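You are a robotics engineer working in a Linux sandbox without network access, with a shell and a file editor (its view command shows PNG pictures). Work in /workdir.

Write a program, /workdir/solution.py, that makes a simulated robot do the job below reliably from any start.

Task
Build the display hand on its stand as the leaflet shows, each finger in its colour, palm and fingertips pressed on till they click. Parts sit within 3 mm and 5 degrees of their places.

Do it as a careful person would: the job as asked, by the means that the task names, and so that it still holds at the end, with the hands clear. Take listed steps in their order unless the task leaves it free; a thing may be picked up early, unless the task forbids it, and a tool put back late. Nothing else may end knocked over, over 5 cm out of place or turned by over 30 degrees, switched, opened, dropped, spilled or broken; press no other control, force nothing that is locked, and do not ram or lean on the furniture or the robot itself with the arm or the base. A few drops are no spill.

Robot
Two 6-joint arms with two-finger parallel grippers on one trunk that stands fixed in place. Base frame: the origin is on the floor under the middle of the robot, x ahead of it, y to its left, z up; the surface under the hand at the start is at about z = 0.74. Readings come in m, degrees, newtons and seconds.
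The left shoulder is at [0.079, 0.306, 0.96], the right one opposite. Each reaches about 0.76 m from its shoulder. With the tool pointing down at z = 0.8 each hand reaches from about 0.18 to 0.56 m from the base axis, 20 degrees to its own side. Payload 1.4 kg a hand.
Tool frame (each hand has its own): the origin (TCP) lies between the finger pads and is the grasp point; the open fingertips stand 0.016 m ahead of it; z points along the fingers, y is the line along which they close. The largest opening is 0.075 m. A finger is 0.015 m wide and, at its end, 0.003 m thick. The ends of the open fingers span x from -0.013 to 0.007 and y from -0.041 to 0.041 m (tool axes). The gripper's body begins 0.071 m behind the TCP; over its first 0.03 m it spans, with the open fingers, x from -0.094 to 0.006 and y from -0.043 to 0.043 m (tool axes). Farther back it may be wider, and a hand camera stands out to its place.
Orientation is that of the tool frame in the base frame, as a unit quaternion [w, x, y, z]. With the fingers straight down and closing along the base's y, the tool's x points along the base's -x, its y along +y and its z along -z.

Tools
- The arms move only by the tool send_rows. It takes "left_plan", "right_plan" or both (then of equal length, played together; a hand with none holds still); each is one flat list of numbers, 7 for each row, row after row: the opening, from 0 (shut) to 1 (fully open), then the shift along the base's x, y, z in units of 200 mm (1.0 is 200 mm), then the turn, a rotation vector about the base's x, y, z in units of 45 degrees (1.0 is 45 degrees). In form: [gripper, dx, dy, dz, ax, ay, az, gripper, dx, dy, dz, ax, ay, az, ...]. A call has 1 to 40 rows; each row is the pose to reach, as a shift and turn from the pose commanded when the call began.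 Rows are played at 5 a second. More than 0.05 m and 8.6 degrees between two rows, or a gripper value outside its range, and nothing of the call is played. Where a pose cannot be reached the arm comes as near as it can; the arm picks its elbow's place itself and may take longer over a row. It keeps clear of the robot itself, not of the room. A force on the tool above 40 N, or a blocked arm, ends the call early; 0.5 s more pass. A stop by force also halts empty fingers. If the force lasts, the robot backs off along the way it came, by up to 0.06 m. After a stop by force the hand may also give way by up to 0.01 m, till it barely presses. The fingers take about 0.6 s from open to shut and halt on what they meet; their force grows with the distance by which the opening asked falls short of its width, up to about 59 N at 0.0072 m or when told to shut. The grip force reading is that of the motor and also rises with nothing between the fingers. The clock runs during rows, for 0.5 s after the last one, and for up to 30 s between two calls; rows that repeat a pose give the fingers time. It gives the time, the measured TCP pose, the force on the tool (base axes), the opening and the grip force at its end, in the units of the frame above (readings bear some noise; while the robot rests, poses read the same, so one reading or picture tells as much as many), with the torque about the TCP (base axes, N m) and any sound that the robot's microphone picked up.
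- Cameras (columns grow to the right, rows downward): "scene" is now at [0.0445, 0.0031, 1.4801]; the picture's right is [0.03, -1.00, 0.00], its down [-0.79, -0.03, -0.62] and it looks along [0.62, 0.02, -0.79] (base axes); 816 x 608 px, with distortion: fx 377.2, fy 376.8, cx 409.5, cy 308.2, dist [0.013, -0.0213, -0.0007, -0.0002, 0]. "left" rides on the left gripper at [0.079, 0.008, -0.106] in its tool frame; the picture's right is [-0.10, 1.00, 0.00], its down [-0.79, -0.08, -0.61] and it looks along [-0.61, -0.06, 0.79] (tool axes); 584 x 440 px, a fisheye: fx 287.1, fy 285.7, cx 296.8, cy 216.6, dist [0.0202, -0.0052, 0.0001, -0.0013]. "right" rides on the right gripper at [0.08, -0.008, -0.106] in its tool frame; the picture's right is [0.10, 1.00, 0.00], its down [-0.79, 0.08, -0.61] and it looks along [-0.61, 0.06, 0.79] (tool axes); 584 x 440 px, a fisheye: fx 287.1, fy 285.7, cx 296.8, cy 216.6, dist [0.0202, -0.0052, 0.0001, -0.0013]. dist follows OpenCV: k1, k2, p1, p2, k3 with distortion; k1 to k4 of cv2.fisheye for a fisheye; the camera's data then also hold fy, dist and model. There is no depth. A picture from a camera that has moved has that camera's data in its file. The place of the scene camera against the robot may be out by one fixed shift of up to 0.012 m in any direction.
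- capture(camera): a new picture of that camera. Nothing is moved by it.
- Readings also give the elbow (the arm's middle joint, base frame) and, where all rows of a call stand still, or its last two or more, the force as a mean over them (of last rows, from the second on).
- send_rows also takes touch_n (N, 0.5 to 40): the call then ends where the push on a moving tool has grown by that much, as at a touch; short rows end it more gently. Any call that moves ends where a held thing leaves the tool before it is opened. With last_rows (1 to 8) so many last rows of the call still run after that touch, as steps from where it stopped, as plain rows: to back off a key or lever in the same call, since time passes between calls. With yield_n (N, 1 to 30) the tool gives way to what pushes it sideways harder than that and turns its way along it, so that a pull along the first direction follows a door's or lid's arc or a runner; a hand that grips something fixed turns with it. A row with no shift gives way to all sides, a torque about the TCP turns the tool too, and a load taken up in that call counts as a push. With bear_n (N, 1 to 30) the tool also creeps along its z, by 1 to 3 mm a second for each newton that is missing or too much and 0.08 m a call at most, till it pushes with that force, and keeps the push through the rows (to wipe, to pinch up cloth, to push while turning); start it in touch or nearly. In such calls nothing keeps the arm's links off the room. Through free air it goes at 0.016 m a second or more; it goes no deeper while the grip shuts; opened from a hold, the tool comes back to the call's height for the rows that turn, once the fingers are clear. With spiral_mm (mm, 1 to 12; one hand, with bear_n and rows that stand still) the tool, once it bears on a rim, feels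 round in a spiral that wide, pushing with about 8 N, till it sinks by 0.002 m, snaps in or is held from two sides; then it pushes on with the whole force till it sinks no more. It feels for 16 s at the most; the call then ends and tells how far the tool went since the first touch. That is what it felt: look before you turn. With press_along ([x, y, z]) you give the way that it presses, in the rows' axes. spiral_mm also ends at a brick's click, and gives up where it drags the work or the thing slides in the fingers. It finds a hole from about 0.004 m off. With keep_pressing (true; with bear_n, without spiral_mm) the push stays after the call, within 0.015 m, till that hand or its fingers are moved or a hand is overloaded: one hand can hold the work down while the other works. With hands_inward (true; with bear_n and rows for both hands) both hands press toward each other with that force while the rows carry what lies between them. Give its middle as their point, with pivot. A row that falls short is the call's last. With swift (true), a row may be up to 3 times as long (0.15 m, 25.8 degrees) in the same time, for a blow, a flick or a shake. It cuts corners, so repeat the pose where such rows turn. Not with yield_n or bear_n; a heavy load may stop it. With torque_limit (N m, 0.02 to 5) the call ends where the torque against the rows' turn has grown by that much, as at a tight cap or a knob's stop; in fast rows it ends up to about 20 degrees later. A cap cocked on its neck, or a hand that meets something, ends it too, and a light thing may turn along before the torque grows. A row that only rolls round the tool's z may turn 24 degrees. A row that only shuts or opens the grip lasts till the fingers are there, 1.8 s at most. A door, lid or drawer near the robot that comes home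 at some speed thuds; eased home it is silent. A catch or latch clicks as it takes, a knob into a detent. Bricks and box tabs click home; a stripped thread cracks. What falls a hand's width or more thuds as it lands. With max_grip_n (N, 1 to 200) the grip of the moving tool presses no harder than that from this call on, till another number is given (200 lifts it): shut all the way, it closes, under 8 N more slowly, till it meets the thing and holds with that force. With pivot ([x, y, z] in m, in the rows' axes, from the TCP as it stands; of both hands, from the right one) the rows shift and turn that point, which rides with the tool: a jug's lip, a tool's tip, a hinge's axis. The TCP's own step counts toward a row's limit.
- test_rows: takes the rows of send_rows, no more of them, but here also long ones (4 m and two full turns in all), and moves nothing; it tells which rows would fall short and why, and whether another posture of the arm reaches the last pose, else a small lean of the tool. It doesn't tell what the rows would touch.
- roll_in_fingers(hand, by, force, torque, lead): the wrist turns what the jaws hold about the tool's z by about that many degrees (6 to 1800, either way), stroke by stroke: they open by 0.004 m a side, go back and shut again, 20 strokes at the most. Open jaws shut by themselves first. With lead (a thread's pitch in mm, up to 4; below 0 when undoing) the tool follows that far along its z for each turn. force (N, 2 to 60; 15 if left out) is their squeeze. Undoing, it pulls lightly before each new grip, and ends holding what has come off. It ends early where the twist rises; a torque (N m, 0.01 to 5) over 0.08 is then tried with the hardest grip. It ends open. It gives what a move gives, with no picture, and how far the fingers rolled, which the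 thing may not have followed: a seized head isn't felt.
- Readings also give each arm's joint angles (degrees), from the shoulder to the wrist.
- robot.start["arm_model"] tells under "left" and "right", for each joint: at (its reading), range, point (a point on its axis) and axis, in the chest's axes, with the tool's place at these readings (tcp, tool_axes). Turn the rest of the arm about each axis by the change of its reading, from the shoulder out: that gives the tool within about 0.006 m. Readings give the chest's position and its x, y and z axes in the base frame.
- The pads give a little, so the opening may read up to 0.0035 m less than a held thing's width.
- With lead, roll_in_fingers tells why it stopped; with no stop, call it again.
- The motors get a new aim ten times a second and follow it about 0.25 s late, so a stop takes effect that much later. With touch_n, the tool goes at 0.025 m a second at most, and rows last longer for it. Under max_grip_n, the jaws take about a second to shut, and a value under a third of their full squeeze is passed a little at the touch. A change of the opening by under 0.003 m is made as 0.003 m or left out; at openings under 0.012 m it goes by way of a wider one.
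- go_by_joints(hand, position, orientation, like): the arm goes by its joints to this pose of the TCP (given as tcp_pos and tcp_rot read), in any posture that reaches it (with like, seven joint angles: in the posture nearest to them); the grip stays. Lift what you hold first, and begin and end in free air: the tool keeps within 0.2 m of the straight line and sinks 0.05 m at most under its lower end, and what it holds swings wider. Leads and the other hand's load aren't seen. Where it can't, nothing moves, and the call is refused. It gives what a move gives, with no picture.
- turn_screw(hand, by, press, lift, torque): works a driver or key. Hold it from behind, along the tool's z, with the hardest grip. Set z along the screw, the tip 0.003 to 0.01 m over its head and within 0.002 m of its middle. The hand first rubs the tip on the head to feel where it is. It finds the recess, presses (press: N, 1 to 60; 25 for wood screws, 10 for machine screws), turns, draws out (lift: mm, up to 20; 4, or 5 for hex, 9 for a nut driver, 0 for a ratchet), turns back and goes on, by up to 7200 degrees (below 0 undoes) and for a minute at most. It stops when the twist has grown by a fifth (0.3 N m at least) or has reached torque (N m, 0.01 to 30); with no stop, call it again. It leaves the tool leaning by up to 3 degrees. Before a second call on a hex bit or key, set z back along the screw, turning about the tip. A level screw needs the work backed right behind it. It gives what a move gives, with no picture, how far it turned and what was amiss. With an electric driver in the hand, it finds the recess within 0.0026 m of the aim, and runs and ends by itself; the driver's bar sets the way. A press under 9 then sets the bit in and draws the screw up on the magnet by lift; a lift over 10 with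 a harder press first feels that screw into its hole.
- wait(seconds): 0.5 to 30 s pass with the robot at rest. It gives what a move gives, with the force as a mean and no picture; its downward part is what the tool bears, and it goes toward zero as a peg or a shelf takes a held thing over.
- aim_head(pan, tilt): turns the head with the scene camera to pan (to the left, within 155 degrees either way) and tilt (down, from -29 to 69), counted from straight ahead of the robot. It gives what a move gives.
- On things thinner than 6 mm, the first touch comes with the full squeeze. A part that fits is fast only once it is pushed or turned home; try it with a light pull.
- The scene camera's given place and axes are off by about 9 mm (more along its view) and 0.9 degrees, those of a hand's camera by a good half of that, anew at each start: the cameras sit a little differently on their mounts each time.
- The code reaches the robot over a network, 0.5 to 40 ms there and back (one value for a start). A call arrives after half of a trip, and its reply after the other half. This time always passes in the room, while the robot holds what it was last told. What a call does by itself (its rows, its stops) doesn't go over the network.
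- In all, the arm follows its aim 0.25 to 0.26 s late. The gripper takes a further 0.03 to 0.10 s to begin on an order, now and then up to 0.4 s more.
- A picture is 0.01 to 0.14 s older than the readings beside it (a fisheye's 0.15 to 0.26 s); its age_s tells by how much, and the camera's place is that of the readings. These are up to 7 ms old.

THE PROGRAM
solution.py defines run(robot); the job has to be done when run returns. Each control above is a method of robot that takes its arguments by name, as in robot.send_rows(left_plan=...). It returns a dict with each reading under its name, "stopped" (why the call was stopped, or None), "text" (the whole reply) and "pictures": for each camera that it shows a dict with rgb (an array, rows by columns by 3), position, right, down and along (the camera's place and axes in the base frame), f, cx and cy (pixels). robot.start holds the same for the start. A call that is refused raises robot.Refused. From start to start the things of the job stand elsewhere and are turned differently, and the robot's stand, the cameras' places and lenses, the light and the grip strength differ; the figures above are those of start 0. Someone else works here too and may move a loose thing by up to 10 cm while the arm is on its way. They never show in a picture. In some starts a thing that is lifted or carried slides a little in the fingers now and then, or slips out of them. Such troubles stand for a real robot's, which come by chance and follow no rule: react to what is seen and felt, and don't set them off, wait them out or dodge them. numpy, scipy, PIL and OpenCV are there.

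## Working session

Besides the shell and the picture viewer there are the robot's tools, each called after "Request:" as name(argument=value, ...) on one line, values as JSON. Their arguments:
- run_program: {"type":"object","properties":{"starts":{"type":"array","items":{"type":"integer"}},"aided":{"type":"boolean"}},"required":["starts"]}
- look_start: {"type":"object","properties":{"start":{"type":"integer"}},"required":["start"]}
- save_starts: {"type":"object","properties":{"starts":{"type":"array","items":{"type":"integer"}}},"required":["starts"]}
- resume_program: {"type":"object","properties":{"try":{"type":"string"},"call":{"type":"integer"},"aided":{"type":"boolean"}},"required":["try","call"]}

Start 0 reads:
t: 0.0
left_tcp_pos: [0.2996, 0.3988, 0.991]
left_tcp_rot: [-0.002, -0.002, 1.0, 0.007]
left_wrist_force: [0.2, 0.1, 0.5]
left_ft_torque: [0.01, -0.03, -0.01]
left_width: 0.075
left_finger_force: 0.0
left_joint angles: [-18.8, 6.1, 0.0, 95.7, 78.1, 90.8, -18.6]
left_elbow: [0.106, 0.3148, 1.2231]
right_tcp_pos: [0.3365, -0.3269, 0.9704]
right_tcp_rot: [0.0, -0.003, 1.0, -0.001]
right_wrist_force: [-0.5, 0.0, -0.4]
right_ft_torque: [-0.02, -0.03, 0.0]
right_width: 0.075
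right_finger_force: 0.1
right_joint angles: [-4.7, 10.8, 0.0, 94.9, 74.2, 90.0, -5.1]
right_elbow: [0.129, -0.306, 1.2191]
chest position: [-0.0, 0.0001, 0.96]
chest axes: [[1.0, 0.0, 0.0], [0.0, 1.0, 0.0], [0.0, 0.0, 1.0]]
head pan, tilt: [2.0, 51.9]
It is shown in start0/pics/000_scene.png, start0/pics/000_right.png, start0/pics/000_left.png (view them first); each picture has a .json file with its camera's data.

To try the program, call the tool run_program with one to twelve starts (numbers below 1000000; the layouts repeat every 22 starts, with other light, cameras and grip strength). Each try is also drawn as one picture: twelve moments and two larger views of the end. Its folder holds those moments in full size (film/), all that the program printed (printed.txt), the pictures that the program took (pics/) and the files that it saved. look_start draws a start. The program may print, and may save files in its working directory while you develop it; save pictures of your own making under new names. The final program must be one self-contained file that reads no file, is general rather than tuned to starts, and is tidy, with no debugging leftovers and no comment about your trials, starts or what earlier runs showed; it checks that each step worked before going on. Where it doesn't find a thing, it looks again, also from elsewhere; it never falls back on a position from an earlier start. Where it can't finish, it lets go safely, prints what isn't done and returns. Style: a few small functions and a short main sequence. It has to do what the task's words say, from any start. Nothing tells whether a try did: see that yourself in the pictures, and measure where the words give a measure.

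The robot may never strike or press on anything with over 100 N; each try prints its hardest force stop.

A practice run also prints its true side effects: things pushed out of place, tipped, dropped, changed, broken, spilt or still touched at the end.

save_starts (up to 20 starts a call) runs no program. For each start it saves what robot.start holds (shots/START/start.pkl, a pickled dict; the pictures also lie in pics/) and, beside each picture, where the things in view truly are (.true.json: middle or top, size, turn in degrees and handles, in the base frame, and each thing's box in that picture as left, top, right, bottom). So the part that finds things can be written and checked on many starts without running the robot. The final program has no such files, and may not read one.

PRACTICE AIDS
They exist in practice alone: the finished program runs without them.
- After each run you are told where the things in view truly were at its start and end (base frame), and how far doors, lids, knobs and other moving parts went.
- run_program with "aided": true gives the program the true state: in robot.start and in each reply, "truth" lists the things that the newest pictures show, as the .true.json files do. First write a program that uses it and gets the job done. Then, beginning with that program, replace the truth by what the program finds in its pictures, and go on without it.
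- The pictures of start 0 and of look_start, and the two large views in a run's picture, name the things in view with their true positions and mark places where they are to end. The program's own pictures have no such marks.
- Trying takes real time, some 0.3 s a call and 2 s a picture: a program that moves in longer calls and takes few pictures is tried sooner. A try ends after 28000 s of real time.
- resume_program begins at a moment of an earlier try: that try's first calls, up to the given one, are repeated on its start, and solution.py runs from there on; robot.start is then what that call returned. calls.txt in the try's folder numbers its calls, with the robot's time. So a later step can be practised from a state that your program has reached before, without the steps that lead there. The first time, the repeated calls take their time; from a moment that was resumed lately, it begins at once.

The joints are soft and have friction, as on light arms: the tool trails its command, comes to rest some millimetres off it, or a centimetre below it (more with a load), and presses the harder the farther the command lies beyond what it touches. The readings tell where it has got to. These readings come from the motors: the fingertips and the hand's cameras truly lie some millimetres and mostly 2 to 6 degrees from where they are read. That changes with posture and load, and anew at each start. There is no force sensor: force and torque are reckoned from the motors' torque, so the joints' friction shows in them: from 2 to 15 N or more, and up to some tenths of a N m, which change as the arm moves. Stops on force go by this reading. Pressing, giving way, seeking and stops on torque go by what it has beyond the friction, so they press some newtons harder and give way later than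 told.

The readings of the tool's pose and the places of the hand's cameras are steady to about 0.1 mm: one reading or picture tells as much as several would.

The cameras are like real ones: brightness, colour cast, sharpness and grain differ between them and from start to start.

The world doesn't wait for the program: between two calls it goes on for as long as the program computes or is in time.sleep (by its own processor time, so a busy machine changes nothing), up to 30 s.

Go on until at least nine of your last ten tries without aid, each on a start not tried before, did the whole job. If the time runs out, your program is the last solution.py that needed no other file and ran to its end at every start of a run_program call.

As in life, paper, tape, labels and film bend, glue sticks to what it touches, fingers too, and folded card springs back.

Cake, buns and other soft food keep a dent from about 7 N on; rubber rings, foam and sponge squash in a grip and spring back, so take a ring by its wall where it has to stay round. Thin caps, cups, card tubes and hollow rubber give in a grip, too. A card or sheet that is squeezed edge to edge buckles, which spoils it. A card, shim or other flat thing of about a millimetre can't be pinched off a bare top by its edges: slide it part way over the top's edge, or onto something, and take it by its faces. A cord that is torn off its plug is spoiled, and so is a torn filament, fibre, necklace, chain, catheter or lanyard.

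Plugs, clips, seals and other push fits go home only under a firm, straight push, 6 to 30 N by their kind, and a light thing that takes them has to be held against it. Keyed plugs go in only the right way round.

```bash
cd /workdir; ls -laR . | head -60; cat start0/pics/*.json; nproc; free -g; python3 -c "import cv2, scipy, numpy, PIL; print(cv2.__version__, scipy.__version__, numpy.__version__)"; python3 --version
```

```text
.:
total 16
drwxr-xr-x  4 agent agent 4096 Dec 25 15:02 .
drwxr-xr-x 22 root  root  4096 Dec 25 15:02 ..
drwxr-xr-x  2 agent agent 4096 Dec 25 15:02 pics
drwxr-xr-x  3 agent agent 4096 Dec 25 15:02 start0

./pics:
total 8
drwxr-xr-x 2 agent agent 4096 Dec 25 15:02 .
drwxr-xr-x 4 agent agent 4096 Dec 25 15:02 ..

./start0:
total 12
drwxr-xr-x 3 agent agent 4096 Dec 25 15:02 .
drwxr-xr-x 4 agent agent 4096 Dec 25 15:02 ..
drwxr-xr-x 2 agent agent 4096 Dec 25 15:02 pics

./start0/pics:
total 1468
drwxr-xr-x 2 agent agent   4096 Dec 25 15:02 .
drwxr-xr-x 3 agent agent   4096 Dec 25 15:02 ..
-rw-r--r-- 1 agent agent    274 Jan  1  1970 000_left.json
-rw-r--r-- 1 agent agent 421711 Jan  1  1970 000_left.png
-rw-r--r-- 1 agent agent    276 Jan  1  1970 000_right.json
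-rw-r--r-- 1 agent agent 365109 Jan  1  1970 000_right.png
-rw-r--r-- 1 agent agent    277 Jan  1  1970 000_scene.json
-rw-r--r-- 1 agent agent 689937 Jan  1  1970 000_scene.png
{"position": [0.2197, 0.404, 1.0977], "right": [0.0935, 0.9955, 0.0144], "down": [0.7888, -0.0828, 0.609], "along": [0.6074, -0.0456, -0.7931], "f": 287.1, "cx": 296.8, "cy": 216.6, "fy": 285.7, "dist": [0.0202, -0.0052, 0.0001, -0.0013], "model": "fisheye", "age_s": 0.211}{"position": [0.2577, -0.335, 1.0759], "right": [-0.1056, 0.9944, -0.0007], "down": [0.7852, 0.0838, 0.6136], "along": [0.6103, 0.0643, -0.7896], "f": 287.1, "cx": 296.8, "cy": 216.6, "fy": 285.7, "dist": [0.0202, -0.0052, 0.0001, -0.0013], "model": "fisheye", "age_s": 0.222}{"position": [0.0445, 0.0031, 1.4801], "right": [0.0349, -0.9994, 0.0], "down": [-0.7861, -0.0275, -0.6175], "along": [0.6171, 0.0216, -0.7866], "f": 377.2, "cx": 409.5, "cy": 308.2, "fy": 376.8, "dist": [0.013, -0.0213, -0.0007, -0.0002, 0], "model": "radial", "age_s": 0.127}2
               total        used        free      shared  buff/cache   available
Mem:               3           0           3           0           0           3
Swap:              0           0           0
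4.12.0 1.16.1 2.3.5
Python 3.13.15
```

View /workdir/start0/pics/000_scene.png

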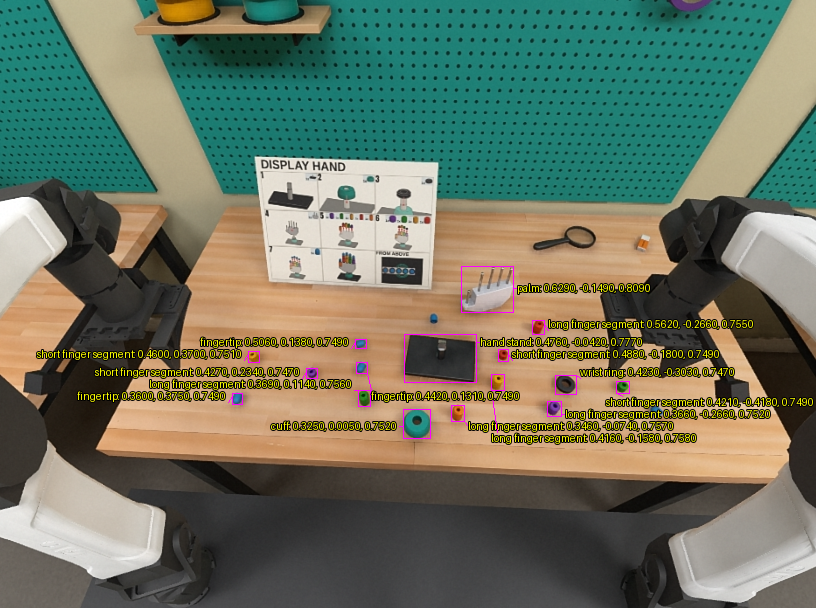

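View /workdir/start0/pics/000_right.png

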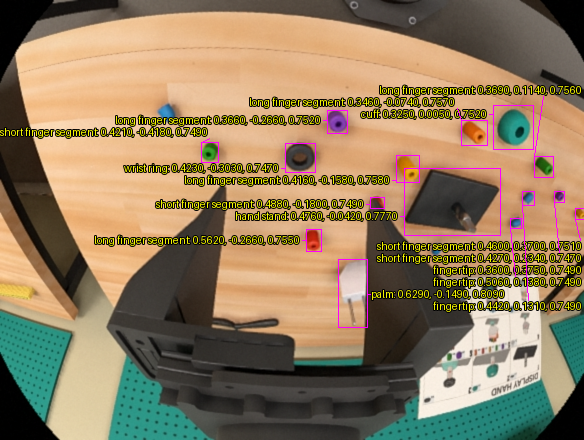

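View /workdir/start0/pics/000_left.png

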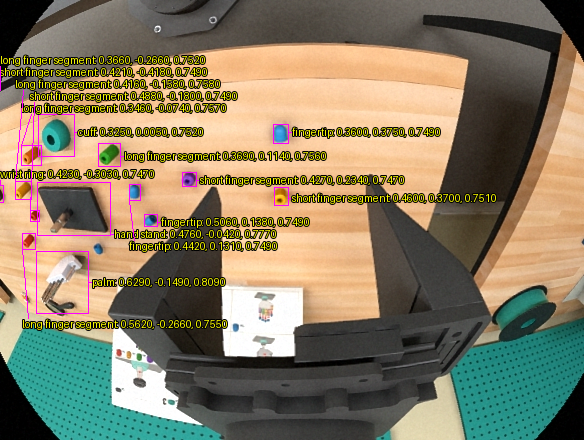

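Request:
save_starts(starts=[0,1,2,3,4,5,6,7,8,9,10,11,12,13,14,15,16,17,18,19])

```text
shots/0: start.pkl, pics/000_scene.true.json, pics/000_right.true.json, pics/000_left.true.json
shots/1: start.pkl, pics/000_scene.true.json, pics/000_right.true.json, pics/000_left.true.json
shots/2: start.pkl, pics/000_scene.true.json, pics/000_right.true.json, pics/000_left.true.json
shots/3: start.pkl, pics/000_scene.true.json, pics/000_right.true.json, pics/000_left.true.json
shots/4: start.pkl, pics/000_scene.true.json, pics/000_right.true.json, pics/000_left.true.json
shots/5: start.pkl, pics/000_scene.true.json, pics/000_right.true.json, pics/000_left.true.json
shots/6: start.pkl, pics/000_scene.true.json, pics/000_right.true.json, pics/000_left.true.json
shots/7: start.pkl, pics/000_scene.true.json, pics/000_right.true.json, pics/000_left.true.json
shots/8: start.pkl, pics/000_scene.true.json, pics/000_right.true.json, pics/000_left.true.json
shots/9: start.pkl, pics/000_scene.true.json, pics/000_right.true.json, pics/000_left.true.json
shots/10: start.pkl, pics/000_scene.true.json, pics/000_right.true.json, pics/000_left.true.json
shots/11: start.pkl, pics/000_scene.true.json, pics/000_right.true.json, pics/000_left.true.json
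shots/12: start.pkl, pics/000_scene.true.json, pics/000_right.true.json, pics/000_left.true.json
shots/13: start.pkl, pics/000_scene.true.json, pics/000_right.true.json, pics/000_left.true.json
shots/14: start.pkl, pics/000_scene.true.json, pics/000_right.true.json, pics/000_left.true.json
shots/15: start.pkl, pics/000_scene.true.json, pics/000_right.true.json, pics/000_left.true.json
shots/16: start.pkl, pics/000_scene.true.json, pics/000_right.true.json, pics/000_left.true.json
shots/17: start.pkl, pics/000_scene.true.json, pics/000_right.true.json, pics/000_left.true.json
shots/18: start.pkl, pics/000_scene.true.json, pics/000_right.true.json, pics/000_left.true.json
shots/19: start.pkl, pics/000_scene.true.json, pics/000_right.true.json, pics/000_left.true.json
```

Request:
save_starts(starts=[20,21])

```text
shots/20: start.pkl, pics/000_scene.true.json, pics/000_right.true.json, pics/000_left.true.json
shots/21: start.pkl, pics/000_scene.true.json, pics/000_right.true.json, pics/000_left.true.json
```

```bash
cd /workdir; ls shots/0 shots/0/pics; cat shots/0/pics/000_scene.true.json; echo; python3 -c "
import pickle,numpy as np
s=pickle.load(open('shots/0/start.pkl','rb'))
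for k,v in s.items():
    if k=='pictures':
        for c,p in v.items(): print(c,{kk:(vv if kk!='rgb' else vv.shape) for kk,vv in p.items()})
    else: print(k,':',v)
"
```

```text
shots/0:
pics
start.pkl

shots/0/pics:
000_left.json
000_left.png
000_left.true.json
000_right.json
000_right.png
000_right.true.json
000_scene.json
000_scene.png
000_scene.true.json
{"time_s": 0.0, "things": [{"name": "hand stand", "centre": [0.476, -0.042, 0.777], "size": [0.15, 0.1, 0.074], "yaw": -95.0, "tilt": 0, "foot_top_z": [0.74, 0.814], "box": [404, 334, 476, 382]}, {"name": "cuff", "centre": [0.325, 0.005, 0.752], "size": [0.054, 0.054, 0.024], "yaw": -53.0, "tilt": 0, "foot_top_z": [0.74, 0.764], "box": [403, 409, 430, 438]}, {"name": "wrist ring", "centre": [0.423, -0.303, 0.747], "size": [0.038, 0.038, 0.014], "yaw": 41.0, "tilt": 0, "foot_top_z": [0.74, 0.754], "box": [555, 375, 576, 394]}, {"name": "long finger segment", "centre": [0.346, -0.074, 0.757], "size": [0.021, 0.021, 0.034], "yaw": 131.0, "tilt": 0, "foot_top_z": [0.74, 0.774], "box": [451, 405, 464, 421]}, {"name": "long finger segment", "centre": [0.562, -0.266, 0.755], "size": [0.021, 0.021, 0.031], "yaw": -97.0, "tilt": 0, "foot_top_z": [0.74, 0.771], "box": [532, 320, 544, 334]}, {"name": "short finger segment", "centre": [0.488, -0.18, 0.749], "size": [0.019, 0.019, 0.018], "yaw": 12.0, "tilt": 0, "foot_top_z": [0.74, 0.758], "box": [498, 349, 508, 361]}, {"name": "long finger segment", "centre": [0.416, -0.158, 0.758], "size": [0.021, 0.021, 0.036], "yaw": -103.0, "tilt": 0, "foot_top_z": [0.74, 0.776], "box": [491, 374, 504, 390]}, {"name": "short finger segment", "centre": [0.46, 0.37, 0.751], "size": [0.019, 0.019, 0.022], "yaw": -42.0, "tilt": 0, "foot_top_z": [0.74, 0.762], "box": [248, 351, 259, 362]},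 {"name": "long finger segment", "centre": [0.369, 0.114, 0.756], "size": [0.021, 0.021, 0.032], "yaw": -92.0, "tilt": 0, "foot_top_z": [0.74, 0.772], "box": [358, 390, 370, 406]}, {"name": "short finger segment", "centre": [0.421, -0.418, 0.749], "size": [0.019, 0.019, 0.019], "yaw": 13.0, "tilt": 0, "foot_top_z": [0.74, 0.759], "box": [616, 381, 629, 393]}, {"name": "long finger segment", "centre": [0.366, -0.266, 0.752], "size": [0.021, 0.021, 0.025], "yaw": -19.0, "tilt": 0, "foot_top_z": [0.74, 0.765], "box": [547, 401, 561, 416]}, {"name": "short finger segment", "centre": [0.427, 0.234, 0.747], "size": [0.019, 0.019, 0.015], "yaw": -82.0, "tilt": 0, "foot_top_z": [0.74, 0.755], "box": [306, 368, 317, 378]}, {"name": "palm", "centre": [0.629, -0.149, 0.809], "size": [0.119, 0.025, 0.138], "yaw": -69.0, "tilt": 0, "foot_top_z": [0.74, 0.879], "box": [461, 266, 513, 312]}, {"name": "fingertip", "centre": [0.36, 0.375, 0.749], "size": [0.018, 0.018, 0.021], "yaw": -177.0, "tilt": 90, "foot_top_z": [0.74, 0.758], "box": [232, 393, 242, 404]}, {"name": "fingertip", "centre": [0.506, 0.138, 0.749], "size": [0.018, 0.018, 0.021], "yaw": -61.0, "tilt": 90, "foot_top_z": [0.74, 0.758], "box": [355, 339, 366, 348]}, {"name": "fingertip", "centre": [0.442, 0.131, 0.749], "size": [0.018, 0.018, 0.021], "yaw": 160.0, "tilt": 90, "foot_top_z": [0.74, 0.758], "box": [356, 362, 367, 373]}]}
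stopped : None
text : t: 0.0
left_tcp_pos: [0.2996, 0.3988, 0.991]
left_tcp_rot: [-0.002, -0.002, 1.0, 0.007]
left_wrist_force: [0.2, 0.1, 0.5]
left_ft_torque: [0.01, -0.03, -0.01]
left_width: 0.075
left_finger_force: 0.0
left_joint angles: [-18.8, 6.1, 0.0, 95.7, 78.1, 90.8, -18.6]
left_elbow: [0.106, 0.3148, 1.2231]
right_tcp_pos: [0.3365, -0.3269, 0.9704]
right_tcp_rot: [0.0, -0.003, 1.0, -0.001]
right_wrist_force: [-0.5, 0.0, -0.4]
right_ft_torque: [-0.02, -0.03, 0.0]
right_width: 0.075
right_finger_force: 0.1
right_joint angles: [-4.7, 10.8, 0.0, 94.9, 74.2, 90.0, -5.1]
right_elbow: [0.129, -0.306, 1.2191]
chest position: [-0.0, 0.0001, 0.96]
chest axes: [[1.0, 0.0, 0.0], [0.0, 1.0, 0.0], [0.0, 0.0, 1.0]]
head pan, tilt: [2.0, 51.9]
t : 0.0
left_tcp_pos : [0.2996, 0.3988, 0.991]
left_tcp_rot : [-0.002, -0.002, 1.0, 0.007]
left_wrist_force : [0.2, 0.1, 0.5]
left_ft_torque : [0.01, -0.03, -0.01]
left_width : 0.075
left_finger_force : 0.0
left_joint angles : [-18.8, 6.1, 0.0, 95.7, 78.1, 90.8, -18.6]
left_elbow : [0.106, 0.3148, 1.2231]
right_tcp_pos : [0.3365, -0.3269, 0.9704]
right_tcp_rot : [0.0, -0.003, 1.0, -0.001]
right_wrist_force : [-0.5, 0.0, -0.4]
right_ft_torque : [-0.02, -0.03, 0.0]
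right_width : 0.075
right_finger_force : 0.1
right_joint angles : [-4.7, 10.8, 0.0, 94.9, 74.2, 90.0, -5.1]
right_elbow : [0.129, -0.306, 1.2191]
chest position : [-0.0, 0.0001, 0.96]
chest axes : [[1.0, 0.0, 0.0], [0.0, 1.0, 0.0], [0.0, 0.0, 1.0]]
head pan, tilt : [2.0, 51.9]
scene {'position': array([0.0445, 0.0031, 1.4801]), 'right': array([ 0.0349, -0.9994,  0.    ]), 'down': array([-0.7861, -0.0275, -0.6175]), 'along': array([ 0.6171,  0.0216, -0.7866]), 'f': 377.2, 'cx': 409.5, 'cy': 308.2, 'fy': 376.8, 'dist': array([ 0.013 , -0.0213, -0.0007, -0.0002,  0.    ]), 'model': 'radial', 'age_s': 0.127, 'rgb': (608, 816, 3)}
right {'position': array([ 0.2577, -0.335 ,  1.0759]), 'right': array([-1.056e-01,  9.944e-01, -7.000e-04]), 'down': array([0.7852, 0.0838, 0.6136]), 'along': array([ 0.6103,  0.0643, -0.7896]), 'f': 287.1, 'cx': 296.8, 'cy': 216.6, 'fy': 285.7, 'dist': array([ 0.0202, -0.0052,  0.0001, -0.0013]), 'model': 'fisheye', 'age_s': 0.222, 'rgb': (440, 584, 3)}
left {'position': array([0.2197, 0.404 , 1.0977]), 'right': array([0.0935, 0.9955, 0.0144]), 'down': array([ 0.7888, -0.0828,  0.609 ]), 'along': array([ 0.6074, -0.0456, -0.7931]), 'f': 287.1, 'cx': 296.8, 'cy': 216.6, 'fy': 285.7, 'dist': array([ 0.0202, -0.0052,  0.0001, -0.0013]), 'model': 'fisheye', 'age_s': 0.211, 'rgb': (440, 584, 3)}
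arm_model : {'left': {'at': [-18.81, 6.11, 0.0, 95.72, 78.12, 90.85, -18.61], 'range': [[-148.0, 173.0], [-88.0, 118.0], [0.0, 0.0], [2.0, 175.0], [-88.0, 88.0], [2.0, 178.0], [-118.0, 118.0]], 'point': [[0.06, 0.3, -0.0409], [0.0789, 0.3064, 0.0], [0.0789, 0.3064, 0.0], [0.1055, 0.3155, 0.2625], [0.3442, 0.3968, 0.271], [0.3816, 0.4095, 0.1971], [0.3441, 0.3973, 0.1617]], 'axis': [[0.0, 0.0, -1.0], [-0.3224, 0.9466, 0.0], [0.0, 0.0, 0.0], [-0.3224, 0.9466, 0.0], [-0.3224, 0.9466, 0.0], [0.9466, 0.3224, 0.001], [0.0039, -0.0143, 0.9999]], 'slides': [False, False, False, False, False, False, False], 'tcp': [0.2996, 0.399, 0.0309], 'tool_axes': [[-1.0, -0.0035, 0.0038], [-0.0035, 0.9999, 0.0143], [-0.0039, 0.0143, -0.9999]]}, 'right': {'at': [-4.71, 10.78, 0.0, 94.95, 74.23, 90.05, -5.14], 'range': [[-148.0, 173.0], [-88.0, 118.0], [0.0, 0.0], [2.0, 175.0], [-88.0, 88.0], [2.0, 178.0], [-118.0, 118.0]], 'point': [[0.06, -0.3, -0.0409], [0.0799, -0.3016, 0.0], [0.0799, -0.3016, 0.0], [0.1291, -0.3057, 0.2593], [0.3804, -0.3264, 0.2507], [0.4198, -0.3296, 0.1767], [0.3805, -0.3264, 0.1414]], 'axis': [[0.0, 0.0, 1.0], [0.082, 0.9966, 0.0], [0.0, 0.0, 0.0], [0.082, 0.9966, 0.0], [0.082, 0.9966, 0.0], [-0.9966, 0.082, -0.0007], [0.0007, -0.0009, -1.0]], 'slides': [False, False, False, False, False, False, False], 'tcp': [0.3366, -0.3269, 0.0104], 'tool_axes': [[-1.0, -0.0076, -0.0007], [-0.0076, 1.0, -0.0009], [0.0007, -0.0009, -1.0]]}}
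```

View /workdir/shots/0/pics/000_scene.png

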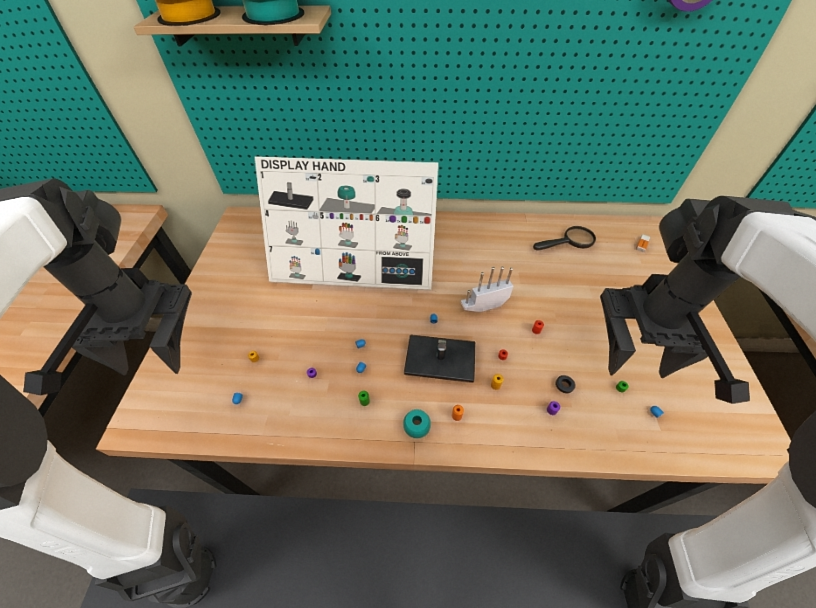

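```bash
cd /workdir; mkdir -p v; python3 -c "
import cv2
im=cv2.imread('shots/0/pics/000_scene.png')
c=im[145:300,245:450]
cv2.imwrite('v/a.png',cv2.resize(c,None,fx=6,fy=6,interpolation=cv2.INTER_CUBIC))
c=im[255:445,330:640]
cv2.imwrite('v/b.png',cv2.resize(c,None,fx=4.5,fy=4.5,interpolation=cv2.INTER_CUBIC))
import numpy as np
ims=[cv2.imread(f'shots/{i}/pics/000_scene.png')[100:520,80:760] for i in range(22)]
for k in range(4):
    L=ims[k*6:k*6+6]
    while len(L)<6: L.append(np.zeros_like(ims[0]))
    cv2.imwrite(f'v/m{k}.png',np.vstack([np.hstack(L[i*2:i*2+2]) for i in range(3)]))
"
```

```text
(no output)
```

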